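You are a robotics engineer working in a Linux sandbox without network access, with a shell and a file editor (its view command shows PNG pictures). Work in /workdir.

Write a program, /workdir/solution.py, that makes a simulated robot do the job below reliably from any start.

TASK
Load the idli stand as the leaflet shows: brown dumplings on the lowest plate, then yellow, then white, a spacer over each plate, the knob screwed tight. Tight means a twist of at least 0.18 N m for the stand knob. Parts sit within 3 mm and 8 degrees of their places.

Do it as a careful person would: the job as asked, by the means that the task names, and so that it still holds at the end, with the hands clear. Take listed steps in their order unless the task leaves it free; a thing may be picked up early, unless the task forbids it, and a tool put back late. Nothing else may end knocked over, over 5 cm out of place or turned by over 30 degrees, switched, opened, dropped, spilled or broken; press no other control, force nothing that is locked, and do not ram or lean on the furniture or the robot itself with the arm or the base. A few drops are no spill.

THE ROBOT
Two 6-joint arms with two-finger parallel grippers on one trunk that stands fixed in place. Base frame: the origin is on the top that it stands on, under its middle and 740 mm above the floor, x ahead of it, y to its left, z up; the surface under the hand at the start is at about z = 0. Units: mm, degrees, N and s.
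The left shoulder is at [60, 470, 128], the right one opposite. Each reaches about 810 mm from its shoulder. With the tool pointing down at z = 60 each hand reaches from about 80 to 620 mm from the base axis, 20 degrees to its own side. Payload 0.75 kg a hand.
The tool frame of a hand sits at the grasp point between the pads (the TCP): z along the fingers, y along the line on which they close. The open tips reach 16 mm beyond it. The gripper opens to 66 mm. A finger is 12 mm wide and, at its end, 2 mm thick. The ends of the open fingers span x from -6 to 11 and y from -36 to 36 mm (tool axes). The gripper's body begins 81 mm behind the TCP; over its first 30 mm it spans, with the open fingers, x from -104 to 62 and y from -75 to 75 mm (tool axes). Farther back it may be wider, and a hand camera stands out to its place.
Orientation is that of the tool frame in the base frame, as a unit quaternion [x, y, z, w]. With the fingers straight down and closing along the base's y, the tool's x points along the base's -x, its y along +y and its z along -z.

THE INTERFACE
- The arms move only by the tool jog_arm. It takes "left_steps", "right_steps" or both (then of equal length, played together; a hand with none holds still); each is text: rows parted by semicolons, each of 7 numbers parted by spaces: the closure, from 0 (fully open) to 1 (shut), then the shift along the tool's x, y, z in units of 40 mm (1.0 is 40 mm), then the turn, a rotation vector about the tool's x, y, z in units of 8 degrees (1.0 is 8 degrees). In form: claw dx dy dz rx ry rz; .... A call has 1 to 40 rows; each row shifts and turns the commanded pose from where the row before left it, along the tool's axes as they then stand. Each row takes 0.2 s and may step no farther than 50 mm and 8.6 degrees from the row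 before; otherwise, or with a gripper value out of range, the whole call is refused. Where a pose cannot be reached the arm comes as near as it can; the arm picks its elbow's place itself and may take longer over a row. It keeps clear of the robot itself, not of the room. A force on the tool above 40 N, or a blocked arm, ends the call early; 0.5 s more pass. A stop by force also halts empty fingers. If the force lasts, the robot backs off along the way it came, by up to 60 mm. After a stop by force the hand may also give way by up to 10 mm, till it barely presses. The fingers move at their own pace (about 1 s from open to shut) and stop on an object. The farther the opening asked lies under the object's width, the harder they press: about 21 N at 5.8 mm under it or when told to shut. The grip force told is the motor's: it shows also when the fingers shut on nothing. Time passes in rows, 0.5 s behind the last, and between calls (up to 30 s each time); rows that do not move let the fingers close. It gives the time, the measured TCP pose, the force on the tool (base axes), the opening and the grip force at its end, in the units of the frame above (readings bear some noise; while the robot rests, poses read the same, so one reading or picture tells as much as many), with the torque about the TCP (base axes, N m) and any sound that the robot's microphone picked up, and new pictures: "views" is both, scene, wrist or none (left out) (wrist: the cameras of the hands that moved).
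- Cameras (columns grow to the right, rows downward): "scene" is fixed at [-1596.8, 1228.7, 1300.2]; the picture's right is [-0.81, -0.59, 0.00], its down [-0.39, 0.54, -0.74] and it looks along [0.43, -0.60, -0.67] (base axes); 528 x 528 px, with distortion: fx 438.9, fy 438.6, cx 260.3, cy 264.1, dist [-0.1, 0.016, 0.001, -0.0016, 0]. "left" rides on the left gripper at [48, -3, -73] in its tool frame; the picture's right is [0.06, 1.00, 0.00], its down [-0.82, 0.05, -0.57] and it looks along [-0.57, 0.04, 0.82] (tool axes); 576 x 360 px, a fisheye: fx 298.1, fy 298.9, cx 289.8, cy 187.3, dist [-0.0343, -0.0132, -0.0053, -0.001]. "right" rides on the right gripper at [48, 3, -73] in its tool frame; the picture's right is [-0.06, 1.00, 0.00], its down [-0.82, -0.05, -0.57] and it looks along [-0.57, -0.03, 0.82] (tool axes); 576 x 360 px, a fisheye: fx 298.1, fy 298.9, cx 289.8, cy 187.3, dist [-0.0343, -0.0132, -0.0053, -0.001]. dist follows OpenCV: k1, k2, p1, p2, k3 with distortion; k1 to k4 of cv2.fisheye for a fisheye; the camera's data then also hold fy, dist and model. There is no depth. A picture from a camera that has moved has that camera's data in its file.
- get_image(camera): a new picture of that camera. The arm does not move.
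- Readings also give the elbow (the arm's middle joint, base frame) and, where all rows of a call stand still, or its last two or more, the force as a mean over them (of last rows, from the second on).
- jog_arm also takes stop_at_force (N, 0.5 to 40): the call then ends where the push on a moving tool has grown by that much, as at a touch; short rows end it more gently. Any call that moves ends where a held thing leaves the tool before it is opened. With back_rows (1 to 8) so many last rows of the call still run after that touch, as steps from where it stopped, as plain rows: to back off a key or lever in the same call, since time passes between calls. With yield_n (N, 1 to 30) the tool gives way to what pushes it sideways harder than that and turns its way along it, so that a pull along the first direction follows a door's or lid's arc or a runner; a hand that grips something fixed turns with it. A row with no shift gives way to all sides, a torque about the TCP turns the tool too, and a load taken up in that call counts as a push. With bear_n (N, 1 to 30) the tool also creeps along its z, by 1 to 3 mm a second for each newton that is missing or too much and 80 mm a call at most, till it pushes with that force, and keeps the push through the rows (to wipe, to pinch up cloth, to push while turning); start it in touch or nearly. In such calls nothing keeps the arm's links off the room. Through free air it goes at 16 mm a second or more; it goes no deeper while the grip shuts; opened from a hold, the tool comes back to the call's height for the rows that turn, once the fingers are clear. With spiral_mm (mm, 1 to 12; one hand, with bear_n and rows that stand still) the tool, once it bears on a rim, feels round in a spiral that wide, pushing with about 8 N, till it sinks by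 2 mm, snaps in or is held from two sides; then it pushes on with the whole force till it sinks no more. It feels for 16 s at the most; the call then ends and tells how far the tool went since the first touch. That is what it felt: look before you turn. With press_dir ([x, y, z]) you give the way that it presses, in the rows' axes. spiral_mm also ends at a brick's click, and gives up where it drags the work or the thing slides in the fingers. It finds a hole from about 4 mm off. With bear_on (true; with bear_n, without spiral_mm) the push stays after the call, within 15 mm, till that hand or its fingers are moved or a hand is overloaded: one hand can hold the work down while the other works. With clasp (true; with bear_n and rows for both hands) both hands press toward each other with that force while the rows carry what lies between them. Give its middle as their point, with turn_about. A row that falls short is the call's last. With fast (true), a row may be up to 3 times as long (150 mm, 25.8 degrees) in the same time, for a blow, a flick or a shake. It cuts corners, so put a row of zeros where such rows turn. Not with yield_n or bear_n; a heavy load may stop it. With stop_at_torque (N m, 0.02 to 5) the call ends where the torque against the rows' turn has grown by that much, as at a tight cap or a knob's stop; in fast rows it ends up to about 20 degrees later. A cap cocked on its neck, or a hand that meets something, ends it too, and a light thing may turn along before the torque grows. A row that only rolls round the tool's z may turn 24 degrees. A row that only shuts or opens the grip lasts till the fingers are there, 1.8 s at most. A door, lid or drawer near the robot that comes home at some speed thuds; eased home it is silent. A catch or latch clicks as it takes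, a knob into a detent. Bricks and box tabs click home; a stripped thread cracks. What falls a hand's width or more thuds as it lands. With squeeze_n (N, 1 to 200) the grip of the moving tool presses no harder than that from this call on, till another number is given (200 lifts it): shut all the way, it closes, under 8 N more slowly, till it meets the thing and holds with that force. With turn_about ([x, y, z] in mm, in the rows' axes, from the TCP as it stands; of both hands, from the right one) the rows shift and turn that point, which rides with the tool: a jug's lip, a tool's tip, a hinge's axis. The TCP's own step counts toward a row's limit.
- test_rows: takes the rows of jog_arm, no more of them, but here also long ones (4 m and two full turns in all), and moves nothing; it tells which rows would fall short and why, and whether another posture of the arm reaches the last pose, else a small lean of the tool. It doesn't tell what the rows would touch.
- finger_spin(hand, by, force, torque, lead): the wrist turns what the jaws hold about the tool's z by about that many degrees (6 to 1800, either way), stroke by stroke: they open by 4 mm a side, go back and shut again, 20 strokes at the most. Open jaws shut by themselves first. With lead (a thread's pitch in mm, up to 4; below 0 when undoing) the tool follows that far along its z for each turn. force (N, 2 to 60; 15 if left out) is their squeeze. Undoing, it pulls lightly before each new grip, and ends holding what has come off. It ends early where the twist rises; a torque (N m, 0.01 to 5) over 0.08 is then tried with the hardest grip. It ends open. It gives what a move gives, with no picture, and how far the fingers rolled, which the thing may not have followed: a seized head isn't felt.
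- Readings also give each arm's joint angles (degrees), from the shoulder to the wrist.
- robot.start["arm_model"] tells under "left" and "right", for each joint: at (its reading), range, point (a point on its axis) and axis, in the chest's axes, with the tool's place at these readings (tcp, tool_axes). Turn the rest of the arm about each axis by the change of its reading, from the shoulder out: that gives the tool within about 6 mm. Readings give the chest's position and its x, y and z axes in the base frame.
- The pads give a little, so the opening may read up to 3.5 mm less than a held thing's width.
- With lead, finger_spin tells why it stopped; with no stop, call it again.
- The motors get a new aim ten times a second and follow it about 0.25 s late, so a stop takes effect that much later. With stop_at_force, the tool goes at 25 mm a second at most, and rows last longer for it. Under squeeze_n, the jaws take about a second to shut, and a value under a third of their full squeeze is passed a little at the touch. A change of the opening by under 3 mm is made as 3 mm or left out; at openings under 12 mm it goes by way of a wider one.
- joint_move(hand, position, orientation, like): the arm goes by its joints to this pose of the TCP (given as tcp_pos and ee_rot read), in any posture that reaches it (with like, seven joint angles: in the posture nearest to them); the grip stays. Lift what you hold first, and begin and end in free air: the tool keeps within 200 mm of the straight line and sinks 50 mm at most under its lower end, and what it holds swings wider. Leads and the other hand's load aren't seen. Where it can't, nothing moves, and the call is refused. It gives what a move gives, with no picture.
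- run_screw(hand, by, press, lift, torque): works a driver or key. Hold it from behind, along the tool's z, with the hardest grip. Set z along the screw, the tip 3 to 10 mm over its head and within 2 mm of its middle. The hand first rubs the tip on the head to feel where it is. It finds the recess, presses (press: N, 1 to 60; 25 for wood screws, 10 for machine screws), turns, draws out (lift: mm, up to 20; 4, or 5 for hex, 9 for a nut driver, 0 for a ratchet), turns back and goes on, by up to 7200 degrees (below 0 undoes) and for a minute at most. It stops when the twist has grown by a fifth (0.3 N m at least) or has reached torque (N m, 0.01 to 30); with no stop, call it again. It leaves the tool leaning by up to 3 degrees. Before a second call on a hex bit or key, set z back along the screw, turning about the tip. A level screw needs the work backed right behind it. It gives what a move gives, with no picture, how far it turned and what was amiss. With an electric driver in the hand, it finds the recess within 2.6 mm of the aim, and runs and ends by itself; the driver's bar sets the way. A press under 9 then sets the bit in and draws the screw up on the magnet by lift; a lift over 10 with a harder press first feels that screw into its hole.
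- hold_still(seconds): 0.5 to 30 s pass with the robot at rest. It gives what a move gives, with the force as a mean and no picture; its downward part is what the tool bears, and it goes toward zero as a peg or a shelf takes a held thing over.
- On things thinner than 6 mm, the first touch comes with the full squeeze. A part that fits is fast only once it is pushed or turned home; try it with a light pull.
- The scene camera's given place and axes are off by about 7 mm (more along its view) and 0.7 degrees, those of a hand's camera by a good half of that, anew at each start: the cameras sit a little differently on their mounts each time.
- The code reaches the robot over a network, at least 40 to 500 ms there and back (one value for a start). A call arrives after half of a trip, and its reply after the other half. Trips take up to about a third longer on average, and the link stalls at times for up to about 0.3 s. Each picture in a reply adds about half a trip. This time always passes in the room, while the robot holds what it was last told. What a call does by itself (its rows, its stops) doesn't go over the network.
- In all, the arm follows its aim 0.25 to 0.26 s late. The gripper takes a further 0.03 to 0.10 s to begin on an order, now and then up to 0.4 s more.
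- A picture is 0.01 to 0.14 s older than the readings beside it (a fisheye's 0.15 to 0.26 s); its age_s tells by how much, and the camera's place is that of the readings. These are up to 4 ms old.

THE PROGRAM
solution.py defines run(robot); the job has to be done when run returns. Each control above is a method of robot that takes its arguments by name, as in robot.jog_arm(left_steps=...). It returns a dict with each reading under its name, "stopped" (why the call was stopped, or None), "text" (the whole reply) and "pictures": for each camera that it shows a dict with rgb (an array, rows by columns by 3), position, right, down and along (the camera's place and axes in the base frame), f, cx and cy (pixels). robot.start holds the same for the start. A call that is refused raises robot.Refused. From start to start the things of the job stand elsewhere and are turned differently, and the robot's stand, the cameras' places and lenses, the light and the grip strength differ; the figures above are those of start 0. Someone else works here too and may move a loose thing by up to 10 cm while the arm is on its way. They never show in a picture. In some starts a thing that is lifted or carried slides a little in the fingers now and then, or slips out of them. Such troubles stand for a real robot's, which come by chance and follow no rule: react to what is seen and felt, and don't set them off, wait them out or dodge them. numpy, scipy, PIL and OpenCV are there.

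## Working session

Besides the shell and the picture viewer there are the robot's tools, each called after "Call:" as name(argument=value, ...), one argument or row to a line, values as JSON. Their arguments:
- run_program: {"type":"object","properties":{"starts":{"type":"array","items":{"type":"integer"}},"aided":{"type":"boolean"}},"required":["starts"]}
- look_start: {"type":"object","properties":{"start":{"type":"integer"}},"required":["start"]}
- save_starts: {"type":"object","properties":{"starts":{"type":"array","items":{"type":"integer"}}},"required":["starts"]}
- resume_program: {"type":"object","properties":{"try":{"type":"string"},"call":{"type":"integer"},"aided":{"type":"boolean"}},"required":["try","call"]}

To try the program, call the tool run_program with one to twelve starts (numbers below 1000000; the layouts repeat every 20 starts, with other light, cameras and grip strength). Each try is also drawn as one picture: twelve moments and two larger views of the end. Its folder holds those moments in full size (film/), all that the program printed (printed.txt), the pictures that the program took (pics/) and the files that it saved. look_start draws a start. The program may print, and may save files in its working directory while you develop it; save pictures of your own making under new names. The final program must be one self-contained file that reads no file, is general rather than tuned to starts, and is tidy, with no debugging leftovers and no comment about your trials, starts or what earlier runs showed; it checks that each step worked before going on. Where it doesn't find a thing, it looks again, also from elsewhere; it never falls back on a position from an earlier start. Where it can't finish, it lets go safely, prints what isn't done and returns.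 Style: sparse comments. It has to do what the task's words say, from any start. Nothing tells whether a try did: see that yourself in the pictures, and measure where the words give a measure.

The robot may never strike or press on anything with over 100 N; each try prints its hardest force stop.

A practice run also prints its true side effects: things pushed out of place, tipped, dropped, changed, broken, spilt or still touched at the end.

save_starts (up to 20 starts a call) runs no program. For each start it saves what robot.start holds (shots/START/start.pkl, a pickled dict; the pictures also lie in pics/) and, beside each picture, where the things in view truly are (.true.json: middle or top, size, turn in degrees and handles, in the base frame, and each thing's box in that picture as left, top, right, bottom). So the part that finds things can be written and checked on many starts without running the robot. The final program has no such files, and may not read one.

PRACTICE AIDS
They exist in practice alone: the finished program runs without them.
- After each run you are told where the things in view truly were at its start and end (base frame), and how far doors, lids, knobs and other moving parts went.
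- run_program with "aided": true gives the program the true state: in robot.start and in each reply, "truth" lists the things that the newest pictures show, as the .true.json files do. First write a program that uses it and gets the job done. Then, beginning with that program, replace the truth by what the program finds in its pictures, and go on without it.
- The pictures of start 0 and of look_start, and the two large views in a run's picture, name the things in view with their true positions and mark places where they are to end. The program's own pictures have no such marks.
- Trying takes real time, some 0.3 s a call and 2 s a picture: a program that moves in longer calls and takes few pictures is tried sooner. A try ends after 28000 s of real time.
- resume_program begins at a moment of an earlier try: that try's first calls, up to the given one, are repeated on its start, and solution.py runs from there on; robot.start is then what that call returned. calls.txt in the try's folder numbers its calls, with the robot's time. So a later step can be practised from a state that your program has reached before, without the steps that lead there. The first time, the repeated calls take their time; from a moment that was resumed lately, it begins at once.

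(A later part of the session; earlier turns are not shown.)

```bash
cd /workdir; cat src/h_scene.py
```

```text
# ---------------------------------------------------------------- the bench

ROBOT = [(0, 0, 58, 100), (0, 0, 28, 900), *((x, y, 75, 190) for x, y, _ in SHOULDER.values())]
PARK = {"left": np.array([250.0, 330, 250, -35, 0]), "right": np.array([270.0, -330, 250, 35, 0])}
SEEN_BY = {"left": ("finger", "plate", "stand"), "right": ("finger", "plate", "stand", "dumpling", "spacer", "knob")}
NEEDED = {"stand": 1, "plate": 3, "brown": 3, "yellow": 3, "white": 3, "spacer": 3, "knob": 1}
SHADES = {"brown": np.array([4.62, 0.25, -0.22]), "yellow": np.array([4.93, 0.21, -0.84]), "white": np.array([5.32, 0.03, -0.11])}
HEADINGS = np.arange(-220.0, 221.0, 5.0)


def best(values):
    return np.unravel_index(values.argmax(), values.shape)


class Bench:
    """What is known of the things on the bench, and the ways to look at them and to move among them."""

    def __init__(self, robot):
        self.robot = robot
        self.left, self.right = Arm(robot, "left"), Arm(robot, "right")
        self.loose, self.stack, self.views, self.places, self.dismissed, self.misses = [], [], [], [], [], []
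        self.hints, self.leaflet, self.cast, self.bias, self.yaw = {}, 465.0, np.zeros(3), None, 0.0
        self.dice = np.random.default_rng(2)

    def all(self, kind):
        return [thing for thing in self.loose if thing.kind == kind]

    def name(self, thing):
        """A dumpling's colour, or the kind of another thing."""
        if thing.kind != "dumpling":
            return thing.kind
        return min(SHADES, key=lambda name: norm((SHADES[name] + self.cast - thing.shade) * [0.25, 1, 0.6]))

    def surplus(self, name):
        return sum(self.name(thing) == name for thing in self.loose + self.stack) - NEEDED[name]

    @property
    def top(self):
        """The highest plate on the stand, or the bare stand."""
        return [thing for thing in self.stack if thing.kind in ("stand", "plate")][-1]

    @property
    def filling(self):
        """The dumplings in the highest plate's wells."""
        return [thing for thing in self.stack[self.stack.index(self.top):] if thing.kind == "dumpling"]

    def screens(self, thing):
        """The parts on the rod that may hide a dumpling on the top plate."""
        above = self.stack[self.stack.index(self.top):] if thing.kind == "dumpling" and self.stack else []
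        return [part for part in above if part.kind in ("spacer", "knob")]

    def axis(self, z):
        return np.r_[self.stack[0].p[:2], z]

    def off_axis(self, p):
        return norm(p - self.axis(p[2])) if self.stack else np.inf

    def stranded(self, thing):
        """Whether a loose thing has come to lie on the top plate."""
        return thing in self.loose and thing.floor > TRAY_FLOOR + 12 and self.off_axis(thing.middle) < 80

    def opening(self, thing):
        """How far the fingers open to take a thing."""
        grip = GRIP[thing.kind]
        return grip.most + 3 if self.stranded(thing) else grip.wide

    def other(self, arm):
        return self.left if arm is self.right else self.right

    def arm_for(self, kind):
        return self.left if kind == "plate" else self.right

    def forget(self, thing):
        self.hints[thing.kind] = thing.p.copy()
        for things in (self.loose, self.stack):
            if thing in things:
                things.remove(thing)

    def doubt(self, thing, reason):
        """Break off the step, and mark a thing for a close look; the stand gets one after every setback."""
        if thing.kind != "stand":
            self.forget(thing)
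            self.loose.append(thing)
            thing.doubtful, thing.troubles = True, thing.troubles + 1
        raise Trouble("the %s %s" % (thing.kind, reason))

    # Moving

    def room(self, arm, without=()):
        posts = [post for thing in self.loose + self.stack if thing not in without for post in posts_of(thing)]
        if not self.stack and not self.all("stand") and not self.right.hold:
            posts.append((340, -30, 190, ROD_TOP))
        return Room(posts + ROBOT, self.leaflet, self.other(arm))

    def travel(self, arm, goal, opening=None):
        """Go to a stance by a free way; the fingers close before it, or open after it."""
        if opening is not None and arm.width > opening + 2:
            arm.grip(opening)
        room, hand = self.room(arm), hand_points(arm.width, arm.hold.load if arm.hold else None)
        route = room.route(arm, arm.stance(), np.array(goal, float), hand)
        if route is None:
            raise Trouble("there is no free way for the %s hand" % arm.side)
        dbg('route', arm.side, len(route), np.array(goal))
        for start, end in zip(route, route[1:]):
            gap = room.clearance(arm, arm.line(start, end), hand).min()
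            arm.go(end, np.clip(7 * gap, 80, 150 if arm.hold else 200))
        if opening is not None and arm.width < opening - 2:
            arm.grip(opening)

    def viewpoint(self, arm, target, heading, pitch, distance):
        """The free stance nearest to the wish from which the target shows in the open part of the picture."""
        changes = [0, -15, 15, -35, 35], [0, 6, -6, 12, 20, 30, 40], [0, 25, 50, 90, 140, -30, -70], [0, 7, 14, -7]
        grid = np.stack(np.meshgrid(*changes), -1).reshape(-1, 4)
        grid = grid[np.argsort(np.abs(grid) @ [1 / 15, 1 / 6, 1 / 25, 1 / 8])]
        heading += bearing(target - SHOULDER[arm.side])
        headings, pitches, distances, slants = (grid + [heading, pitch, distance, 21]).T
        offsets = distances[:, None] * turn(1, np.radians(-slants))[..., 2] + [48, 0, -73]
        stances = np.c_[target - np.einsum("nij,nj->ni", facing(headings, pitches), offsets), headings, pitches]
        room, hand = self.room(arm), hand_points(FULL_OPEN)
        for stance in stances[(joint_room(arm.joints(stances)) > 1.5) & (stances[:, 2] > target[2] + 75)]:
            if room.clearance(arm, arm.joints(stance), hand)[0] > 22:
                return stance
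        raise Trouble("there is no place for the %s hand to look from" % arm.side)

    def look_at(self, arm, target, heading, pitch, distance):
        """A view of the target, or None. The heading counts from the line between the shoulder and the target."""
        try:
            self.travel(arm, self.viewpoint(arm, np.array(target, float), heading, pitch, distance), FULL_OPEN)
        except Trouble:
            dbg('no view', arm.side, np.array(target), heading, pitch, distance)
            return None
        return arm.look()

    def merits(self, arm, thing, without, rise, pitches=None):
        """How well each pitch and heading suits a grip on a thing that is also to be raised. A grip that has failed counts less."""
        grip = GRIP[thing.kind]
        pitches = np.array(grip.pitches if pitches is None else pitches)
        grasps = grasp_at(thing, HEADINGS, pitches[:, None]).reshape(-1, 5)
        raised = grasps + rise * RAISE
        if rise > 60:
            grasps[:, 2] = np.maximum(grasps[:, 2], ROD_TOP - 100)
        q = arm.joints(np.array([grasps, ahead(grasps, -grip.approach), raised]))
        fit = (joint_room(q) > 0).all(0) & (np.abs(np.diff(q, axis=0)) < 1.3).all((0, 2))
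        fit &= np.abs(grasps[:, 3] - np.degrees(q[0, :, 0])) < 175
        room = self.room(arm, without)
        tall = room.posts[:, 3] > thing.floor + (15 if thing.kind in SMALL else 11)
        room.posts = room.posts[tall & (norm(room.posts[:, :2] - thing.p[:2], axis=1) < 360)]
        merit = np.full(len(grasps), -np.inf)
        if fit.any():
            opening, least = (grip.most + 1, 0) if self.stranded(thing) else (grip.wide - 6, 6)
            gap = np.min([room.clearance(arm, angles[fit], hand_points(opening), floor=-10) for angles in q], 0)
            swing, _, bend, twist, wrist, roll = np.abs(np.moveaxis(np.degrees(q[:, fit]), -1, 0))
            strain = np.maximum([swing - 64, np.abs(bend - 82) - 54, 30 - wrist], 0).sum(0) / 5 + twist / 40 + roll / 90
            merit[fit] = np.where(gap > least, np.minimum(gap, 16) - strain.max(0), -np.inf)
        for p, heading in self.misses:
            merit -= 8 * (norm(p - thing.middle) < 25) * np.cos(np.radians(grasps[:, 3] - heading))**2
        return merit.reshape(-1, len(HEADINGS)) - 0.2 * np.arange(len(pitches))[:, None]

    def choose(self, arm, thing, target, rise):
        """Headings for taking a thing and for setting it at the target, and the pitch for both."""
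        take, put = (self.merits(arm, at, [thing] + self.stack[:int(self.off_axis(at.p) < 5)], height)
                     for at, height in ((thing, 45), (target, rise)))
        total = take[:, :, None] + put[:, None, :]
        twist = HEADINGS - HEADINGS[:, None]
        if thing.kind in ("plate", "stand"):
            total[:, np.abs(wrap(twist + thing.yaw - target.yaw, 120 if thing.kind == "plate" else 720)) > 2.6] = -np.inf
        k, i, j = best(total - np.abs(twist) / 120)
        dbg('choose', arm.side, thing.kind, take[k, i], put[k, j], HEADINGS[i], HEADINGS[j], GRIP[thing.kind].pitches[k])
        if not np.isfinite(total[k, i, j]):
            raise Trouble("the %s hand has no good grip on the %s" % (arm.side, thing.kind))
        return HEADINGS[i], HEADINGS[j], GRIP[thing.kind].pitches[k]

    # Finding the loose things

    def survey(self):
        """Look over the bench from many places, which also tells the arms' errors."""
        calibration = Calibration([self.left, self.right])

        def study(arm, target, heading, pitch, distance):
            view = self.look_at(arm, target, heading, pitch, distance)
            if view:
                self.views.append(view)
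                calibration.study(view, 27, SEEN_BY[arm.side])
                calibration.solve()
                self.loose = calibration.believed(1)

        for arm in (self.left, self.right):
            arm.follow(np.linspace(arm.q, arm.joints(PARK[arm.side]), 30)[1:], 200)
            arm.learn(np.abs(arm.way) > 0.9, 0.6)
        study(self.left, (270, 310, 16), 27, -20, 320)
        study(self.left, (340, 180, 16), -4, -15, 320)
        study(self.left, (330, -20, 0), 0, 5, 320)
        plates = sorted((t.p for t in self.all("plate")), key=lambda p: p[1]) or [(320, 250, 4)]
        for k, heading, pitch in ((0, -15, 30), (0, -60, -20), (1, 25, 20), (2, 75, 0), (2, -40, -25)):
            study(self.left, plates[k % len(plates)], heading, pitch, 185)
        self.travel(self.left, PARK["left"])
        study(self.right, (290, -290, 20), -38, -20, 320)
        study(self.right, (400, -270, 20), -30, -15, 300)
        middle = np.median([t.p for t in self.all("dumpling")] or [(310, -275, 4)], 0)
        for shift, heading, pitch in (((110, -30, 0), -92, -5), ((20, 50, 0), -24, 0), ((100, 0, 0), 34, 15), ((90, -20, 0), 70, -20)):
            study(self.right, middle + shift, heading, pitch, 200)
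        study(self.right, (280, 140, 0), 10, 20, 300)
        study(self.right, (330, -20, 0), 6, 5, 310)
        calibration.marks, calibration.sightings = [], []
        for view in self.views:
            view.update()
            calibration.study(view, 8, SEEN_BY[view.arm.side])
        calibration.solve()
        self.loose = calibration.believed(2)
        self.stack = self.all("stand")
        self.loose = [t for t in self.loose if t.kind != "stand"]
        self.loose = [t for t in self.loose if t.kind != "dumpling" or all(norm(t.p - k.p) > 20 for k in self.all("knob"))]
        self.leaflet = np.median([t.p[0] for t in self.all("spacer")] or [420]) + 45
        self.cast = np.median([t.shade - SHADES[self.name(t)] for t in self.all("dumpling")] or [self.cast], 0)
        self.places = [Thing(t.kind, t.p) for t in self.loose]
        self.prune(self.views)

    def prune(self, views):
        """Where too many things of a sort are known, forget those whose places now show empty."""
        for thing in list(self.loose):
            if self.surplus(self.name(thing)) > 0:
                fits = [fit_outline(view, thing, [1.5, 1.5, 0, 0, 0, 0]) for view in views
                        if view.arm is self.arm_for(thing.kind) and norm(view.p - thing.p) < 330]
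                scores = [fit.score for fit in fits if fit.seen > 0.8]
                dbg('prune', thing.kind, thing.p, np.array(scores))
                if scores and scores[-1] < 0.4:
                    self.forget(thing)

    def strangers(self, view, kind):
        """What may be things of this kind that are not known yet, on the top plate or on the bench."""
        found = []
        plates = [thing for thing in self.stack if thing.kind == "plate"]
        if plates and kind in SMALL:
            found = [t for t in suspects(view, kind, self.top.p[2] + 5) if 15 < self.off_axis(t.p) < 76]
        for thing in suspects(view, kind, TRAY_FLOOR):
            ray = (thing.middle - view.p) / (thing.middle - view.p)[2]
            hidden = any(self.off_axis(view.p + ray * (plate.p[2] + SHEET - view.p[2])) < 76 for plate in plates)
            if not hidden and (thing.p[0] < self.leaflet or abs(thing.p[1]) > 330):
                found.append(thing)
        known = [t.middle for t in self.loose + self.stack + self.dismissed if (t.kind in SMALL) == (kind in SMALL)]
        return [t for t in found if all(norm(np.cross(p - view.p, unit(t.middle - view.p))) > 20 for p in known)]

    def look_round(self, thing, sides=((0, -8), (-55, 12), (55, 12))):
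        arm, start = self.arm_for(thing.kind), self.dice.uniform(-15, 15)
        views = [self.look_at(arm, thing.middle, start + heading, pitch, 190) for heading, pitch in sides]
        return [view.hide(self.screens(thing)) for view in views if view]

    def examine(self, thing):
        """Look at a doubtful thing from several sides; note how it stands or lies, or forget it."""
        views = self.look_round(thing)
        found = len(views) > 1 and (plate_pose if thing.kind == "plate" else small_pose)(views, thing)
        if found and found.lying and thing.kind == "dumpling":
            views += self.look_round(found, ((115, 20), (-115, 20)))
            found = small_pose(views, found) or found
        dbg('examine', thing.kind, thing.p, len(views), *([found.p, found.floor, found.tilt, found.lean, found.score, found.shade, tr(found)] if found else []))
        others = [other for other in self.loose + self.stack if other is not thing]
        if not found or found.floor < -8 or any(norm(found.middle - other.middle) < 12 for other in others):
            self.forget(thing)
            self.dismissed.append(thing)
            return False
        thing.p, thing.R, thing.shade, thing.doubtful = found.p, found.R, found.shade, False
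        self.prune(views)
        return True

    def search(self, kind):
        """Look for a missing thing, first where it was last known and then farther round."""
        arm, self.dismissed = self.arm_for(kind), []
        usual = {"plate": (300, 250, 0), "stand": (340, -30, 0)}.get(kind, (330, -240, 0))
        hint = self.hints.get(kind, np.array(usual)) * [1, 1, 0]
        for k, spot in enumerate(hint + np.vstack([np.zeros((2, 3)), circle(110, 0, 6), circle(220, 0, 9)])):
            spot = np.r_[np.clip(spot[0], 140, self.leaflet), spot[1], self.top.p[2] if self.off_axis(spot) < 76 else 10]
            view = self.look_at(arm, spot, (-35, 40)[k % 2] + self.dice.uniform(-15, 15), -8, 270)
            for thing in self.strangers(view, kind)[:4] if view else []:
                if kind == "stand":
                    self.stack = [thing]
                    return
                self.loose.append(thing)
                thing.doubtful = True
                if self.examine(thing):
                    return
        raise Trouble("a %s is not to be found" % kind)

    def bare(self, points):
        """Whether most pictures show at these points the colour that the table has round the stand."""
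        ring = np.vstack([values[seen, 1:] for values, seen in (view.sample(self.axis(0) + circle(72)) for view in self.views)])
        samples = [view.sample(points) for view in self.views]
        votes = sum(seen * np.where(norm(values[..., 1:] - np.median(ring, 0), axis=-1) < 0.3, 1, -1) for values, seen in samples)
        return (votes > 0) | (norm(points - self.axis(0), axis=-1) < 66)

    # Keeping track of the stand

    def sight(self, view):
        """The top plate or the bare stand as a view shows it, or None."""
        top = self.top
        z, radius, part = (2, 60, OUTLINE["stand"][0]) if top.kind == "stand" else (SHEET, 76, circle(76, SHEET, 96))
        found = fit_outline(view, top, [2, 2, 0, 0, 0, 0], [part])
        if found.score < 0.7:
            for middle, _ in round_things(view, top.p[2] + z, radius, False, 0.25)[:4]:
                if norm((middle - top.p)[:2]) < 125 and abs(tint(view, middle + circle(0.75 * radius))[1]) < 0.25:
                    other = fit_outline(view, Thing(top.kind, middle - z * UP, top.R), [2, 2, 0, 0, 0, 0], [part])
                    found = other if other.score > found.score + 0.1 else found
        holes = top.kind == "plate" and fit_holes(view, found)
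        if not holes and (found.score < 0.55 or found.seen < 0.3):
            dbg('no sight', view.arm.side, found.score, found.seen)
            return None
        if top.kind == "plate":
            start = Thing("plate", [*(holes or found).p[:2], top.p[2]], turn(2, np.radians((holes or found).yaw)))
            found = fit_outline(view, start, [1, 1, 0, 1.2, 1.2, 1])
        dbg('sight', view.arm.side, top.kind, found.p - top.p, found.score, found.seen, found.yaw, holes and int(holes.score), holes and holes.p[2] - top.p[2], tr(found))
        return found

    def adopt(self, found):
        """Take the stand's place from a sighting of its top. If it has been moved far, all of it has turned alike."""
        top, shift = self.top, (found.at(14 * UP) - self.axis(0))[:2]
        if norm(shift) > 8:
            self.yaw += found.yaw - top.yaw
        for p in [thing.p for thing in self.stack] + [p for p in self.hints.values() if self.off_axis(p) < 30]:
            p[:2] += shift
        top.p, top.R = found.p, found.R
        for dumpling in self.filling:
            dumpling.p, dumpling.R = top.at(WELLS[dumpling.well]), top.R

    def note_top(self, view):
        """Take the stand's place from a view, if that shows it."""
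        found = self.sight(view)
        if found:
            self.adopt(found)
        return bool(found)

    def locate(self, arm):
        """Look at the stand from close by and note where it is; gives the view."""
        for heading, pitch, distance in ((0, 0, 240), (-35, 0, 320), (35, -10, 340)):
            view = self.look_at(arm, self.top.p, heading, pitch, distance)
            if view and self.note_top(view):
                return view
        if len(self.stack) == 1:
            self.forget(self.stack[0])
        raise Trouble("the stand is not to be seen")

    def stand_by(self, arm):
        """Put an idle hand out of the way, where it has the stand in view."""
        stance = self.viewpoint(arm, self.top.p, 0, 22, 480)
        if norm(stance - arm.stance()) > 25:
            self.travel(arm, stance, FULL_OPEN)

    def glance(self, arm):
        """Look at the stand from afar, and follow it if it has been moved."""
        self.stand_by(arm)
        seen = self.sight(arm.look())
        if seen and norm(seen.p - self.top.p) > 8:
            self.adopt(seen)

    def prepare(self, arm):
        """Locate the stand for the working hand, and note how differently the idle hand sees it; gives the close view."""
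        self.stand_by(self.other(arm))
        view = self.locate(arm)
        seen = self.sight(self.other(arm).look())
        self.bias = seen.p - self.top.p if seen and norm(seen.p - self.top.p) < 15 else None
        return view

    def watch(self, arm, most):
        """Follow the stand with the idle hand's camera; gives how far it has moved, and breaks off if that is too far."""
        found = self.bias is not None and self.sight(arm.look())
        moved = norm(found.p - self.bias - self.top.p) if found else 0.0
        if moved > 3:
            self.adopt(Thing(found.kind, found.p - self.bias, found.R))
        dbg('watch', moved)
        if moved > most:
            raise Trouble("the stand has been moved")
        return moved
```

```bash
cd /workdir; cat src/i_hand.py; cat src/b_arm.py
```

```text
# ---------------------------------------------------------------- taking and leaving

TIPPING = np.array([-46, -38, -20, 0, 20, 38, 45, 52])
CLEAR_HEIGHT = 220.0
ROD = [lathe((100, 4), (ROD_TOP, 4))]


class Hands(Bench):
    """Picks things up, sets them down, stands fallen ones up and gets the hands free after a setback."""

    def refind(self, view, thing):
        """A thing as a close view shows it, or None. A dumpling that shows poorly is also looked at from the sides."""
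        spread = [2, 2, 0, 0, 0, 2 if thing.kind == "plate" else 8 * (thing.kind == "knob" or thing.lying)]
        found = fit_outline(view.hide(self.screens(thing)), thing, spread)
        if thing.kind == "dumpling" and 0.25 < found.score < 0.58:
            dbg('poor', found.p - thing.p, found.score, tr(found))
            stance = view.arm.stance()
            found = fit_outline(self.look_round(thing) or view, thing, spread)
            self.travel(view.arm, stance, view.width)
        dbg('refind', thing.kind, found.p - thing.p, found.score, found.seen, tr(found))
        return found if found.score > 0.45 else None

    def review(self, view, thing):
        """Take a thing's place from the last view before the grip, and make sure that nothing has been put beside it."""
        if thing.kind == "stand":
            rod = fit_outline(view, thing, [1.5, 1.5, 0, 0, 0, 0], ROD)
            dbg('rod', rod.p - thing.p, rod.score)
            if rod.score < 0.5:
                self.doubt(thing, "is not where it was")
            thing.score = rod.score
            return
        found = self.refind(view, thing)
        if not found or norm(found.p - thing.p) > 7:
            self.doubt(thing, "is not where it was")
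        thing.p[:2], thing.R, thing.score = found.p[:2], found.R, found.score
        for kind in SMALL if thing.kind in SMALL else ():
            for other in self.strangers(view, kind):
                if norm(other.p - thing.p) < 90:
                    self.doubt(other, "beside it is new there")

    def close_in(self, arm, thing, stance):
        """Bring the open fingers round a thing, and see on the way that it is still there."""
        arm.go(ahead(stance, -36), 70)
        for distance in (27, 18, 0):
            view = arm.look()
            found = fit_outline(view.hide(self.screens(thing)), thing, [2, 2, 0, 0, 0, 0], ROD if thing.kind == "stand" else None)
            dbg('close in', thing.kind, distance, found.p - thing.p, thing.score, found.score, found.seen, fit_outline(view, shifted(thing, np.r_[30 * view.tool_R[:, 1] * [1, 1, 0], 0, 0, 0], thing.p), [2, 2, 0, 0, 0, 0], ROD if thing.kind == "stand" else None).score, tr(found))
            if found.score < 0.55 * thing.score or norm(found.p - thing.p) > 7:
                self.doubt(thing, "is no longer where it was")
            arm.creep(ahead(stance, -distance))
        arm.settle(1.0)

    def grasp(self, arm, thing, stance):
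        grip, opening = GRIP[thing.kind], arm.width
        self.close_in(arm, thing, stance)
        arm.grip(0, grip.squeeze)
        dbg('shut', arm.width, arm.miss())
        if not grip.least < arm.width < grip.most:
            arm.grip(opening)
            self.doubt(thing, "was missed by the fingers")
        self.forget(thing)
        arm.hold = Hold(arm, thing)

    def take(self, arm, thing, heading, pitch, lift=45.0):
        self.travel(arm, ahead(grasp_at(thing, heading, pitch), -65), self.opening(thing))
        self.review(arm.look(), thing)
        grasp = grasp_at(thing, heading, pitch)
        self.misses.append((thing.middle, heading))
        self.grasp(arm, thing, grasp)
        arm.go(grasp + lift * RAISE, 80)
        arm.learn(np.abs(arm.way) > 0.9, 0.6)
        if thing.kind != "stand":
            arm.hold.measure()
        self.misses.pop()

    def fetch(self, arm, thing, target, rise, lift=45.0):
        """Pick a thing up in a grip that suits the target; gives the heading for setting it down."""
        heading, then, pitch = self.choose(arm, thing, target, rise)
        if thing.kind == "knob":
            heading += wrap(thing.yaw + 22.5 - heading, 45)
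        self.take(arm, thing, heading, pitch, lift)
        return then

    def draw(self, arm, end):
        """Move straight toward a stance, as far as there is room."""
        stances = np.linspace(arm.stance(), end, 15)
        gaps = self.room(arm).clearance(arm, arm.joints(stances), hand_points(arm.width, arm.hold.load if arm.hold else None))
        count = np.argmin(np.r_[gaps[1:] > min(gaps[0], 4) - 2.5, False])
        dbg('draw short', count, gaps) if count < 14 else None
        if count:
            arm.go(stances[count], 80)
            arm.learn(np.abs(arm.way) > 0.9, 0.5)

    def leave(self, arm, things, p=None):
        """Let the held thing join these things, upright at p or else in doubt, and draw the fingers back."""
        thing, now, grip = arm.hold.taken, arm.hold.thing(), GRIP[arm.hold.kind]
        dbg('leave', thing.kind, now.p - (0 if p is None else p), 'miss', arm.miss(), tr(now))
        thing.p, thing.R = (now.p, now.R) if p is None else (np.array(p, float), turn(2, np.radians(now.yaw)))
        thing.doubtful = p is None
        arm.grip(grip.loose)
        arm.hold = None
        things.append(thing)
        self.draw(arm, ahead(arm.stance(), -grip.approach))

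    def set_down(self, arm, place, heading, pitch):
        self.travel(arm, arm.hold.resting(place, heading, pitch) + 30 * RAISE)
        arm.hold.measure()
        arm.creep(arm.hold.resting(place, heading, pitch) + 1.5 * RAISE)
        arm.settle(1.5, 1.5)
        self.leave(arm, self.loose)

    def set_stand(self, place, heading):
        arm = self.right
        arm.go(arm.hold.stance(place + 20 * UP, heading), 70)
        arm.settle(2.0)
        arm.go(arm.hold.stance(place - 5 * UP, heading), 30)
        self.leave(arm, self.stack, place)

    def vacancies(self, arm, thing, pitches):
        """The places on the tray that have fallen free, and the merits of the grips there."""
        kinds = SMALL if thing.kind in ("spacer", "knob") else [thing.kind]
        places = [Thing(thing.kind, place.p) for place in self.places if place.kind in kinds]
        others = np.array([post for other in self.loose + self.stack if other is not thing for post in posts_of(other)])
        radius = POST[thing.kind][0][0] + 3
        places = [place for place in places if (norm(others[:, :2] - place.p[:2], axis=1) - others[:, 2]).min() > radius]
        if not places:
            raise Trouble("there is no free place for the %s" % thing.kind)
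        return [place.p for place in places], np.array([self.merits(arm, place, [thing], 35, pitches) for place in places])

    def threaded(self, hold):
        p = hold.thing().p
        return self.off_axis(p) < 14 and p[2] < ROD_TOP

    def put_back(self, arm):
        hold = arm.hold
        if hold.kind == "stand":
            self.set_stand(hold.taken.p, arm.stance()[3])
            return
        if self.threaded(hold):
            arm.go(hold.stance(self.axis(ROD_TOP + 18), arm.stance()[3]), 60)
        pitch = np.clip(wrap(hold.stance(UP, 0)[4]), TIPPING[0], TIPPING[-1])
        places, merits = self.vacancies(arm, hold.taken, [pitch])
        k, _, j = best(merits - np.abs(HEADINGS - arm.stance()[3]) / 60)
        if not np.isfinite(merits.max()):
            raise Trouble("the %s can't be put back" % hold.kind)
        self.set_down(arm, places[k], HEADINGS[j], pitch)

    def take_off(self, thing):
        """Move a thing from the top plate to the tray; the left hand does it if the right one can't."""
        square = np.abs(wrap(thing.lean - HEADINGS, 180 if 35 < thing.tilt < 150 else 45)) < 2.6
        for arm in (self.right, self.left):
            self.travel(self.other(arm), PARK[self.other(arm).side])
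            take = self.merits(arm, thing, [thing], 45, TIPPING) - np.where(square, 0, 3 if thing.kind == "dumpling" else np.inf)
            places, put = self.vacancies(arm, thing, TIPPING)
            total = take[..., None] + np.minimum(put.max((0, 2)), 5) - np.abs(TIPPING - TIPPING[:, None, None]) / 20
            first, i, second = best(total)
            k, j = best(put[:, second] - np.abs(HEADINGS - HEADINGS[i]) / 120)
            dbg('take off', arm.side, thing.kind, thing.middle, thing.tilt, thing.lean, total.max(), HEADINGS[i], TIPPING[first], places[k], HEADINGS[j], TIPPING[second])
            if np.isfinite(total.max()):
                self.take(arm, thing, HEADINGS[i], TIPPING[first])
                self.set_down(arm, places[k], HEADINGS[j], TIPPING[second])
                self.travel(arm, PARK[arm.side])
                return
        raise Trouble("the %s can't be taken off the plate" % thing.kind)

    def stand_up(self, thing):
        """Turn a fallen thing up by taking it from one side and leaving it from the other, or first lay it where that can be done."""
        arm = self.right
        take = self.merits(arm, thing, [thing], 45, TIPPING)
        places, put = self.vacancies(arm, thing, TIPPING)
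        off = thing.lean - HEADINGS
        square = np.abs(wrap(off, 180)) < 2.6
        swing = np.cos(np.radians(off))[:, None] * (TIPPING - TIPPING[:, None])[:, None]
        rest = np.abs(thing.tilt - 90 * (thing.tilt > 150) - swing)
        able = square[:, None] & (rest < (33 if thing.kind == "dumpling" else 16))
        total = np.where(able, take[..., None] + put.max((0, 2)) - rest, -np.inf)
        if np.isfinite(total.max()):
            first, i, second = best(total)
            k, j = best(put[:, second] - np.abs(HEADINGS - HEADINGS[i]) / 120)
        else:
            leans = np.arange(0, 360, 5)
            forward_, backward = (np.abs(wrap(HEADINGS - leans[:, None] - half)) < 1 for half in (0, 180))
            later = np.maximum(np.where(forward_, put[:, :1], -np.inf), np.where(backward, put[:, -1:], -np.inf)).max(2)
            later = later[:, np.round((off[:, None] + HEADINGS) / 5).astype(int) % len(leans)]
            take = take - np.where(square, 0, 5 if thing.kind == "dumpling" else np.inf)
            total = take[:, :, None] + put[:, :, None] + later[:, None] - np.abs(HEADINGS - HEADINGS[:, None]) / 120
            k, first, i, j = best(total)
            second = first
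        dbg('stand up', thing.kind, thing.tilt, thing.lean, total.max(), HEADINGS[i], TIPPING[first], places[k], HEADINGS[j], TIPPING[second])
        if not np.isfinite(total.max()):
            raise Trouble("the fallen %s can't be taken" % thing.kind)
        self.take(arm, thing, HEADINGS[i], TIPPING[first])
        self.set_down(arm, places[k], HEADINGS[j], TIPPING[second])

    def recover(self):
        """Get both hands empty and above everything."""
        for arm in (self.right, self.left):
            arm.note(self.robot.hold_still(seconds=1.0))
            if arm.hold and not arm.hold.firm:
                print("The %s slipped out of the fingers." % arm.hold.kind)
                self.hints[arm.hold.kind], arm.hold = arm.hold.thing().p, None
            if arm.hold:
                self.put_back(arm)
            elif arm.closure == 1 and arm.width > 4:
                arm.grip(arm.width + 14)
            if arm.stance()[2] < CLEAR_HEIGHT - 5:
                self.draw(arm, arm.stance() + (CLEAR_HEIGHT - arm.stance()[2]) * RAISE)

    def retire(self):
        """Park the hands; what one still holds is lowered as far as there is room and let go."""
        for arm in (self.right, self.left):
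            with suppress(Trouble, self.robot.Refused):
                self.travel(arm, np.r_[PARK[arm.side][:4], arm.stance()[4] if arm.hold else 0])
            if arm.hold:
                with suppress(Trouble, self.robot.Refused):
                    self.draw(arm, arm.stance() - arm.hold.thing().floor * RAISE)
                with suppress(Trouble, self.robot.Refused):
                    self.leave(arm, self.loose)


# ---------------------------------------------------------------- arms

FULL_OPEN = 66.1
RAISE = np.array([0, 0, 1.0, 0, 0])
# A step that the soft arm can make into a dumpling without denting it, and a lag that friction doesn't explain.
STEP, LAG = 9.5, 7.0
FRICTION = np.radians([0.24, 0.48, 0.36, 0.03, 0.02, 0.16])


class Arm:
    """One arm. A stance is the tool's true x, y, z, heading and pitch, with the jaws level."""

    def __init__(self, robot, side):
        self.robot, self.side = robot, side
        self.errors = np.zeros(len(DOUBT))
        self.closure, self.hold, self.barred = 0.0, None, []
        self.note(robot.start)
        self.restart()

    def note(self, reply):
        self.reply = reply
        self.read_p = np.array(reply[self.side + "_tcp_pos"], float)
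        self.read_R = Rotation.from_quat(reply[self.side + "_ee_rot"]).as_matrix()
        self.q = inverse(self.side, self.read_p, self.read_R)
        self.width = float(reply[self.side + "_gripper_width"])

    def restart(self):
        self.command, self.goal, self.way = self.q, self.q, np.zeros(6)

    def pose(self, q=None):
        return true_pose(self.side, self.q if q is None else q, self.errors)

    def joints(self, stances):
        """The joint readings at which the tool truly has these stances."""
        stances = np.asarray(stances, float)
        q = ideal = inverse(self.side, stances[..., :3], facing(stances[..., 3], stances[..., 4]))
        for _ in range(4):
            q = q + wrap(ideal - inverse(self.side, *self.pose(q)), 2 * np.pi)
        return q

    def stance(self):
        p, R = self.pose(self.goal)
        swing = np.degrees(self.goal[0])
        heading = swing + wrap(bearing(R[:, 1]) - 90 - swing)
        return np.r_[p, heading, np.degrees(np.arctan2(R[:, 2] @ level(heading), -R[2, 2]))]

    def line(self, start, end):
        return self.joints(np.linspace(start, end, int(norm((end - start) * [1, 1, 1, 2.5, 2.5]) / 9) + 2))

    def steps(self, commands):
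        p, R = forward(self.side, commands)[:2]
        back = np.swapaxes(R[:-1], 1, 2)
        shifts = np.einsum("nij,nj->ni", back, np.diff(p, axis=0))
        return np.c_[shifts / 40, Rotation.from_matrix(back @ R[1:]).as_rotvec(degrees=True) / 8]

    def send(self, commands, **options):
        """Play joint commands as rows of tool steps."""
        commands = np.vstack([self.command, commands])
        steps = self.steps(commands)
        pieces = (np.maximum(norm(steps[:, :3], axis=1) / 1.2, norm(steps[:, 3:], axis=1) / 1.03) + 1).astype(int)
        commands = np.vstack([np.linspace(a, b, n + 1)[1:] for a, b, n in zip(commands, commands[1:], pieces)])
        for first in range(0, len(commands), 40):
            part = np.vstack([self.command, commands[first:first + 40]])
            rows = "; ".join(" ".join("%.5f" % v for v in (self.closure, *step)) for step in self.steps(part))
            self.note(self.robot.jog_arm(**{self.side + "_steps": rows}, **options))
            self.command = part[-1]
            short = any(key.startswith(self.side + " hand out of reach") for key in self.reply)
            if self.reply["stopped"] or short:
                reason = self.reply["stopped"] or "out of reach"
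                dbg('HALT', reason, [self.reply[k] for k in self.reply if 'reach' in k])
                if short or "arm on" in reason:
                    self.barred.append(self.q)
                self.note(self.robot.hold_still(seconds=0.5))
                self.restart()
                raise Trouble("the %s hand was stopped: %s" % (self.side, reason))

    def follow(self, path, speed):
        """Run along joint waypoints, easing in and out and leading each joint by its friction."""
        path = np.vstack([self.goal, path])
        steps = self.steps(path)
        length = np.r_[0, np.cumsum(np.maximum(40 * norm(steps[:, :3], axis=1), 40 * norm(steps[:, 3:], axis=1)) + 1e-6)]
        count = int(np.ceil(length[-1] / (0.2 * speed))) + 2
        pace = np.minimum(np.minimum(np.arange(1, count + 1) / 2, np.arange(count, 0, -1) / 2.5), 1)
        at = np.cumsum(pace) / pace.sum() * length[-1]
        points = np.stack([np.interp(at, length, path[:, j]) for j in range(6)], 1)
        ways = np.clip(np.diff(np.vstack([path[0], points]), axis=0) * LEVER / 0.05, -1, 1)
        self.goal, self.way = path[-1], ways[-1]
        self.send(points + FRICTION * ways)

    def go(self, stance, speed=100.0, free=True):
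        path = self.line(self.stance(), np.array(stance, float))[1:]
        if np.abs(np.diff(np.vstack([self.goal, path]), axis=0)).max() > 0.6 or path[-1, 2] < 0.15:
            raise Trouble("the %s arm can't make a straight move" % self.side)
        self.follow(path, speed)
        if free:
            self.learn(np.abs(self.way) > 0.9, 0.5)

    def creep(self, stance):
        """Go straight on by short steps, and break off before the tool presses hard on anything in its way."""
        start = self.stance()
        back = (start - stance)[:3]
        for step in np.linspace(start, stance, int(norm(back) / STEP) + 2)[1:]:
            self.go(step, 45, free=False)
            dbg('creep', self.side, self.miss() @ unit(back), self.miss())
            if self.miss() @ unit(back) > LAG:
                raise Trouble("something is in the way of the %s hand" % self.side)
            self.learn(np.abs(self.way) > 0.9, 0.5)

    def learn(self, moved, gain):
        """The commanded pose and the load aren't told: infer their offset from where the joints came to rest."""
        lag = self.q - self.command
        self.command = self.command + gain * np.where(moved, lag + FRICTION * self.way, lag - np.clip(lag, -FRICTION, FRICTION))

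    def miss(self):
        return self.pose()[0] - self.pose(self.goal)[0]

    def settle(self, tolerance, slack=1.0):
        """Work the joints through their friction till the tool is at the goal; its height may be off by the slack."""
        stance, pressed = self.stance(), 0.0
        dbg('settle', self.side, self.miss())
        for k in range(11):
            self.goal = self.joints(stance + np.clip(self.pose()[0][2] - stance[2], -slack, slack) * RAISE)
            if norm(self.miss()) < tolerance * (1 + 0.1 * k) and norm(self.pose()[1] - self.pose(self.goal)[1]) < 0.022:
                dbg('settled', k)
                return
            if pressed + self.miss()[2] > STEP + 2:
                raise Trouble("something holds the %s hand up" % self.side)
            pressed += 0.4 * self.miss()[2]
            dbg('pressed', pressed / 0.4, k) if pressed > 4 else None
            error = self.goal - self.q
            active = np.abs(error) * LEVER > 0.5 * tolerance
            self.way = np.where(active, np.sign(error), 0)
            self.send((self.goal + FRICTION * self.way)[None])
            self.learn(active, 0.4)

    def roll(self, angle):
        """Turn the wrist alone; gives the twist about the vertical that it then feels."""
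        step = np.radians([0, 0, 0, 0, 0, angle])
        self.goal = self.goal + step
        self.send(self.command + np.linspace(0 * step, step, int(abs(angle) / 8.2) + 2)[1:])
        return self.reply[self.side + "_moment"][2]

    def grip(self, opening, squeeze=200):
        self.closure = float(np.clip(1 - opening / FULL_OPEN, 0, 1))
        self.send(self.command[None], squeeze_n=squeeze)

    def look(self):
        self.note(self.robot.hold_still(seconds=0.5))
        return View(self, self.robot.get_image(camera=self.side)["pictures"][self.side])
```

```bash
cd /workdir; cat src/f_plan.py src/g_hold.py; cat src/a_head.py
```

```text
# ---------------------------------------------------------------- paths

def box(xs, ys, zs, spacing=14.0):
    """Points on the faces of a box."""
    axes = [np.linspace(a, b, int(np.ceil((b - a) / spacing)) + 1) for a, b in (xs, ys, zs)]
    points = np.stack(np.meshgrid(*axes), -1).reshape(-1, 3)
    return points[((points == points.min(0)) | (points == points.max(0))).any(1)]


BODY = np.vstack([box((-22, 22), (-75, 75), (-105, -81)), box((-35, 32), (-36, 36), (-135, -95), 24),
                  box((42, 62), (-12, 12), (-83, -63)), box((-104, -36), (-21, 21), (-150, -102), 17),
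                  box((-32, 32), (-42, 42), (-235, -150), 32)])
JAW = np.vstack([box(xs, ys, (z, z), 12) for z, xs, ys in [
    (16, (-3, 8), (0, 2)), (6, (-6, 10), (1, 7)), (-6, (-10, 13), (2, 13)), (-18, (-14, 16), (3, 19)),
    (-30, (-18, 19), (4, 24)), (-43, (-23, 27), (5, 29)), (-56, (-28, 27), (6, 30)), (-70, (-22, 22), (5, 32))]])
RIGHT_WALL, FAR_WALL = -595.0, 640.0
PLUMB = np.array([1, 1, 1, 1, 0])
HAND_BALLS = np.array([(0, 0, -10), (0, 0, -90), (-70, 0, -125), (0, 0, -160)], float)
BALL_RADII = np.array([48, 82, 48, 58] + [50] * 7)


def hand_points(opening, load=None):
    jaw = JAW + [0, opening / 2, 0]
    return np.vstack([BODY, jaw, jaw * [1, -1, 1]] + ([] if load is None else [load]))


def balls(arm, q):
    """Middles of the balls that cover the hand and the forearm."""
    p, R, elbow, wrist = forward(arm.side, np.atleast_2d(q))
    forearm = wrist[:, None] + np.linspace(0, 1, 7)[:, None] * (elbow - wrist)[:, None]
    return np.concatenate([p[:, None] + HAND_BALLS @ np.swapaxes(R, 1, 2), forearm], 1)


class Room:
    """What a hand must keep clear of: upright posts (x, y, radius, top), the leaning leaflet, the walls and the other arm."""

    def __init__(self, posts, leaflet, other):
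        self.posts, self.leaflet = np.array(posts, float).reshape(-1, 4), leaflet
        self.other = balls(other, other.q)

    def clearance(self, arm, q, hand, floor=0.0):
        q = np.atleast_2d(q)
        p, R = arm.pose(q)
        elbow, wrist = forward(arm.side, q)[2:]
        forearm = wrist[:, None] + np.linspace(0, 1, 16)[:, None] * (elbow - wrist)[:, None] - 50 * UP
        x, y, z = np.moveaxis(np.concatenate([p[:, None] + hand @ np.swapaxes(R, 1, 2), forearm], 1), -1, 0).astype(np.float32)
        leaflet = np.maximum(0.93 * (self.leaflet + 0.38 * z - x), np.maximum(z - 270, np.abs(y) - 330))
        apart = norm(balls(arm, q)[:, :, None] - self.other, axis=-1) - BALL_RADII - BALL_RADII[:, None]
        upper_arm = SHOULDER[arm.side][1] + (300 * np.sin(q[:, 1] - 0.2) - 20) * np.sin(q[:, 0]) - 45 * np.cos(q[:, 0])
        walls = np.min([y.min(1) - RIGHT_WALL, 2 * (upper_arm - RIGHT_WALL), FAR_WALL - x.max(1)], 0)
        gap = np.min([(z - floor).min(1), leaflet.min(1), walls, apart.min((1, 2)), 8 * joint_room(q) + 11], 0)
        lowest = z.min(1)
        for px, py, radius, top in self.posts:
            near = (lowest < top + 40) & (np.hypot(p[:, 0] - px, p[:, 1] - py) < radius + (160 if top < 60 else 500))
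            if near.any():
                gap[near] = np.minimum(gap[near], np.maximum(np.hypot(x[near] - px, y[near] - py) - radius, z[near] - top).min(1))
        for barred in arm.barred:
            gap = np.minimum(gap, np.degrees(np.abs(q - barred)[:, :5].max(1)))
        return np.minimum(gap, 40)

    def route(self, arm, start, goal, hand, margin=13.0):
        """Stances from start to goal that keep the margin, or near the ends as much of it as these have."""
        ends = self.clearance(arm, arm.joints([start, goal]), hand)
        scale = np.array([1, 1, 1.2, 2, 2])
        dice = np.random.default_rng(1)

        def free(a, b):
            q = arm.line(a, b)
            if np.abs(np.diff(q, axis=0)).max() > 0.25:
                return False
            p = np.linspace(a, b, len(q))[:, :3]
            need = np.minimum(margin, np.minimum(*(gap + 0.08 * norm(p - end[:3], axis=1) for gap, end in zip(ends, (start, goal)))) - 2)
            need = np.maximum(need, np.minimum(ends[0] - 2 + 0.5 * norm(p - start[:3], axis=1), min(3, ends[1] - 2)))
            return all((self.clearance(arm, q[k::3], hand) >= need[k::3]).all() for k in range(min(3, len(q))))

        def shortened(path):
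            done = [0]
            while done[-1] < len(path) - 1:
                done.append(next(k for k in range(len(path) - 1, done[-1], -1) if k == done[-1] + 1 or free(path[done[-1]], path[k])))
            return [path[k] for k in done]

        if ends[1] < -2:
            return None
        options = [[start, goal]]
        for z in (max(start[2], goal[2]), 95, 130, 170, 215, 245):
            up, down = (np.r_[s[:2], max(s[2], z), s[3:]] for s in (start, goal))
            options += [[start, up, goal], [start, down, goal], [start, up, down, goal], [start, up * PLUMB, down * PLUMB, goal]]
        for a in range(0, 360, 45):
            options += [[start, end + np.r_[90 * level(a), 0, 0], goal] for end in (start, goal)]
        for path in sorted(options, key=lambda s: norm(np.diff(s, axis=0) * scale, axis=1).sum()):
            if all(free(a, b) for a, b in zip(path, path[1:])):
                return [s for k, s in enumerate(path) if k == 0 or norm(s - path[k - 1]) > 0.1]
        trees = [[start]], [[goal]]
        for count in range(900):
            grown, other = trees[count % 2], trees[1 - count % 2]
            aim = start + dice.uniform(-0.2, 1.2) * (goal - start) + dice.normal(size=5) * [90, 90, 45, 30, 7] + [0, 0, 35, 0, 0]
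            branch = min(grown, key=lambda path: norm((path[-1] - aim) * scale))
            aim = branch[-1] + (aim - branch[-1]) * min(1, dice.uniform(25, 90) / norm((aim - branch[-1]) * scale))
            if free(branch[-1], aim):
                grown.append(branch + [aim])
                meet = min(other, key=lambda path: norm((path[-1] - aim) * scale))
                if free(aim, meet[-1]):
                    path = grown[-1] + meet[::-1]
                    return shortened(path[::-1] if count % 2 else path)
        return None


# ---------------------------------------------------------------- holding things

# Height of the pads above the thing's foot, openings for taking and leaving it, widths that mean it is held,
# squeeze, length of the straight way in and out, and the pitches to choose from.
Grip = namedtuple("Grip", "height wide loose least most squeeze approach pitches")
GRIP = {
    "plate": Grip(23, 42, 34, 14, 21, 200, 65, [42, 45, 38, 33]),
    "hub": Grip(26, 34, 28, 14, 21, 200, 55, [30, 25, 35]),
    "dumpling": Grip(16, 56, 47, 28, 40, 4, 65, [0, -5, 5, -10, 10, -15, 15, -21, 22, -27, 29, 36]),
    "spacer": Grip(15, 42, 32, 15, 22, 200, 65, [33, 38, 30]),
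    "knob": Grip(16, 52, 46, 25, 35, 200, 40, [0]),
    "stand": Grip(130, 48, 40, 4, 11, 200, 65, [35, 42, 28]),
}
POST = {"plate": [(76, 12), (9, 28)], "dumpling": [(18.5, 22), (12, 31), (4, 37)], "spacer": [(9.5, 22)], "knob": [(16, 23)],
        "stand": [(60, 3), (10, 20), (4, ROD_TOP)]}
PAD = np.array([2.7, 0.0, 9.0])


def ahead(stance, distance):
    """The stance moved along the fingers."""
    stance = np.array(stance, float)
    stance[..., :3] += distance * facing(stance[..., 3], stance[..., 4])[..., 2]
    return stance


def grasp_at(thing, heading, pitch):
    heading, pitch = np.broadcast_arrays(np.asarray(heading, float), np.asarray(pitch, float))
    point = thing.middle if thing.lying else thing.at(GRIP[thing.kind].height * UP)
    point[2] = max(point[2], thing.floor + 11)
    pad = PAD * [thing.kind != "knob", 1, 1]
    return np.concatenate([point - facing(heading, pitch) @ pad, heading[..., None], pitch[..., None]], -1)


def posts_of(thing):
    if thing.lying or thing.doubtful and thing.kind in SMALL:
        return [(*thing.middle[:2], 19, thing.middle[2] + 20)]
    return [(*thing.p[:2], radius, thing.p[2] + top) for radius, top in POST[thing.kind]]


class Hold:
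    """How a thing sits in the fingers."""

    def __init__(self, arm, thing):
        self.arm, self.kind, self.taken = arm, thing.kind, thing
        self.note(thing)
        pad = self.p + GRIP[self.kind].height * self.R[:, 2]
        if self.kind != "dumpling":
            self.R = rotvec(np.cross(self.R[:, 2], unit(self.R[:, 2] * [1, 0, 1]))) @ self.R
        self.p = pad * [1, 0, 1] - GRIP[self.kind].height * self.R[:, 2]

    def note(self, thing):
        p, R = self.arm.pose()
        self.p, self.R = R.T @ (thing.p - p), R.T @ thing.R

    def thing(self):
        p, R = self.arm.pose()
        return Thing(self.kind, p + R @ self.p, R @ self.R)

    @property
    def firm(self):
        return GRIP[self.kind].least < self.arm.width < GRIP[self.kind].most

    @property
    def load(self):
        return self.p + np.vstack([circle(radius, z, 14) for radius, top in POST[self.kind] for z in (0, top)]) @ self.R.T

    def resting(self, place, heading, pitch):
        """The stance in which the thing rests on a place, whichever way up this pitch brings it."""
        R = facing(heading, pitch)
        thing = Thing(self.kind, R @ self.p, R @ self.R)
        return np.r_[place - [*thing.middle[:2], thing.floor], heading, pitch]

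    def stance(self, p, heading):
        """The stance in which the thing stands upright at p."""
        pitch = np.degrees(np.arctan2(-self.R[0, 2], -self.R[2, 2]))
        return np.r_[p - facing(heading, pitch) @ self.p, heading, pitch]

    def measure(self):
        """See how the thing sits now; gives the view."""
        view = self.arm.look()
        if not self.firm:
            raise Trouble("the %s is not in the fingers" % self.kind)
        thing, pad, none = self.thing(), view.tool_p + view.tool_R @ PAD, np.zeros(3)
        y = view.tool_R[:, 1]
        spin, tip, sink = np.r_[none, thing.R[:, 2]], np.r_[none, y], np.r_[-UP, none]
        spread, slips = [np.r_[0.6 * y, none], 1.2 * sink], [0 * spin, 4 * sink]
        if self.kind in ("plate", "dumpling"):
            spread.append(np.r_[(1.5 if self.kind == "plate" else 0.4) * np.cross(y, UP), none])
        if self.kind in ("plate", "spacer"):
            spread.append(2 * tip)
            slips += [7 * tip, -7 * tip]
        if self.kind in ("plate", "knob"):
            spread.append(4 * spin)
            slips += [angle * spin for angle in (-18, -9, 9, 18)]
        fits = [fit_outline(view, shifted(thing, slip, pad), spread, pivot=pad) for slip in slips]
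        p, R = self.p, self.R  # dev
        thing = max(fits, key=lambda fit: fit.score + (0.05 if self.kind == "dumpling" else 0.02) * (fit is fits[0]))
        self.note(thing)
        dbg('inhand', self.kind, self.p - p, np.degrees(Rotation.from_matrix(self.R @ R.T).as_rotvec()), thing.score, fits[0].score, tr(thing))
        return view
"""Load the idli stand: three plates, each with three dumplings and a spacer, then the knob."""
from collections import namedtuple
from contextlib import suppress
from functools import cached_property

import cv2
import numpy as np
from scipy import ndimage
from scipy.optimize import least_squares
from scipy.spatial import cKDTree
from scipy.spatial.transform import Rotation

UP = np.array([0.0, 0.0, 1.0])
norm = np.linalg.norm


class Trouble(Exception):
    """A step could not be done."""


# ---------------------------------------------------------------- kinematics

SHOULDER = {"left": np.array([60.0, 470.0, 128.0]), "right": np.array([60.0, -470.0, 128.0])}
UPPER, FORE, HAND = 305.94, 300.0, 199.8
Q_LOW = np.radians([-74, -68, 17, -160, 16, -168])
Q_HIGH = np.radians([74, 76, 145, 160, 117, 168])
LEVER = np.array([500.0, 500.0, 400.0, 200.0, 200.0, 90.0])


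def turn(axis, angle):
    angle = np.asarray(angle, float)
    i, j = (axis + 1) % 3, (axis + 2) % 3
    R = np.zeros(angle.shape + (3, 3))
    R[..., axis, axis] = 1
    R[..., i, i] = R[..., j, j] = np.cos(angle)
    R[..., j, i] = np.sin(angle)
    R[..., i, j] = -np.sin(angle)
    return R


def rotvec(v):
    return Rotation.from_rotvec(v).as_matrix()


def facing(heading, pitch):
    """Tool axes with level jaws; a positive pitch points the fingers toward the heading."""
    return turn(2, np.radians(heading)) @ turn(1, np.radians(180.0 - pitch))


def level(heading):
    return np.array([np.cos(np.radians(heading)), np.sin(np.radians(heading)), 0.0])


def bearing(v):
    return np.degrees(np.arctan2(v[1], v[0]))


def wrap(angle, period=360.0):
    return (angle + period / 2) % period - period / 2


def forward(side, q):
    """TCP, tool axes, elbow and wrist for one set of joint angles or for many."""
    q = np.asarray(q)
    R = turn(2, q[..., 0]) @ turn(1, q[..., 1])
    elbow = SHOULDER[side] + UPPER * R[..., 2]
    R = R @ turn(1, q[..., 2])
    wrist = elbow + FORE * R[..., 2]
    R = R @ turn(2, q[..., 3]) @ turn(1, q[..., 4]) @ turn(2, q[..., 5])
    return wrist + HAND * R[..., 2], R, elbow, wrist


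def inverse(side, p, R):
    w = np.asarray(p) - HAND * R[..., 2] - SHOULDER[side]
    out = np.hypot(w[..., 0], w[..., 1])
    bend = np.arccos(np.clip((out**2 + w[..., 2]**2 - UPPER**2 - FORE**2) / (2 * UPPER * FORE), -1, 1))
    lean = np.arctan2(out, w[..., 2]) - np.arctan2(FORE * np.sin(bend), UPPER + FORE * np.cos(bend))
    swing = np.arctan2(w[..., 1], w[..., 0])
    M = np.swapaxes(turn(2, swing) @ turn(1, lean + bend), -1, -2) @ R
    return np.stack([swing, lean, bend, np.arctan2(M[..., 1, 2], M[..., 0, 2]),
                     np.arccos(np.clip(M[..., 2, 2], -1, 1)), np.arctan2(M[..., 2, 1], -M[..., 2, 0])], -1)


# An arm's errors: a small turn before each joint, shift of its base, link lengths and sag under its weight;
# then the shift and turn of its camera on the mount, the picture's centre and the focal length (per cent).
DOUBT = np.array([0.5, 0.5, 0.7, 0.25, 0.35, 0.05, 0.25, 0.35, 0.25, 0.15, 0.05, 2.5, 0.15, 2.0, 0.05, 0.15, 0.05, 2.5,
                  3.5, 3.5, 2.0, 1.0, 1.0, 0.4, 0.4, 3.5, 3.5, 3.5, 0.35, 0.35, 0.2, 1.2, 1.2, 0.15])


def true_pose(side, q, errors):
    """Where the tool truly is when the joints read q."""
    q = np.array(q, float)
    q[..., 1] += np.radians(errors[23]) * np.sin(q[..., 1])
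    q[..., 2] += np.radians(errors[24]) * (np.sin(q[..., 1] + q[..., 2]) - 0.8)
    skews = rotvec(np.radians(errors[:18]).reshape(6, 3))
    p, R = SHOULDER[side] + errors[18:21], np.eye(3)
    for k, (axis, length) in enumerate(zip((2, 1, 1, 2, 1, 2), (0, UPPER + errors[21], FORE + errors[22], 0, 0, HAND))):
        R = R @ skews[k] @ turn(axis, q[..., k])
        p = p + length * R[..., 2]
    return p, R


def joint_room(q):
    """Degrees left to the nearest joint limit."""
    return np.degrees(np.minimum(q - Q_LOW, Q_HIGH - q).min(-1))
```

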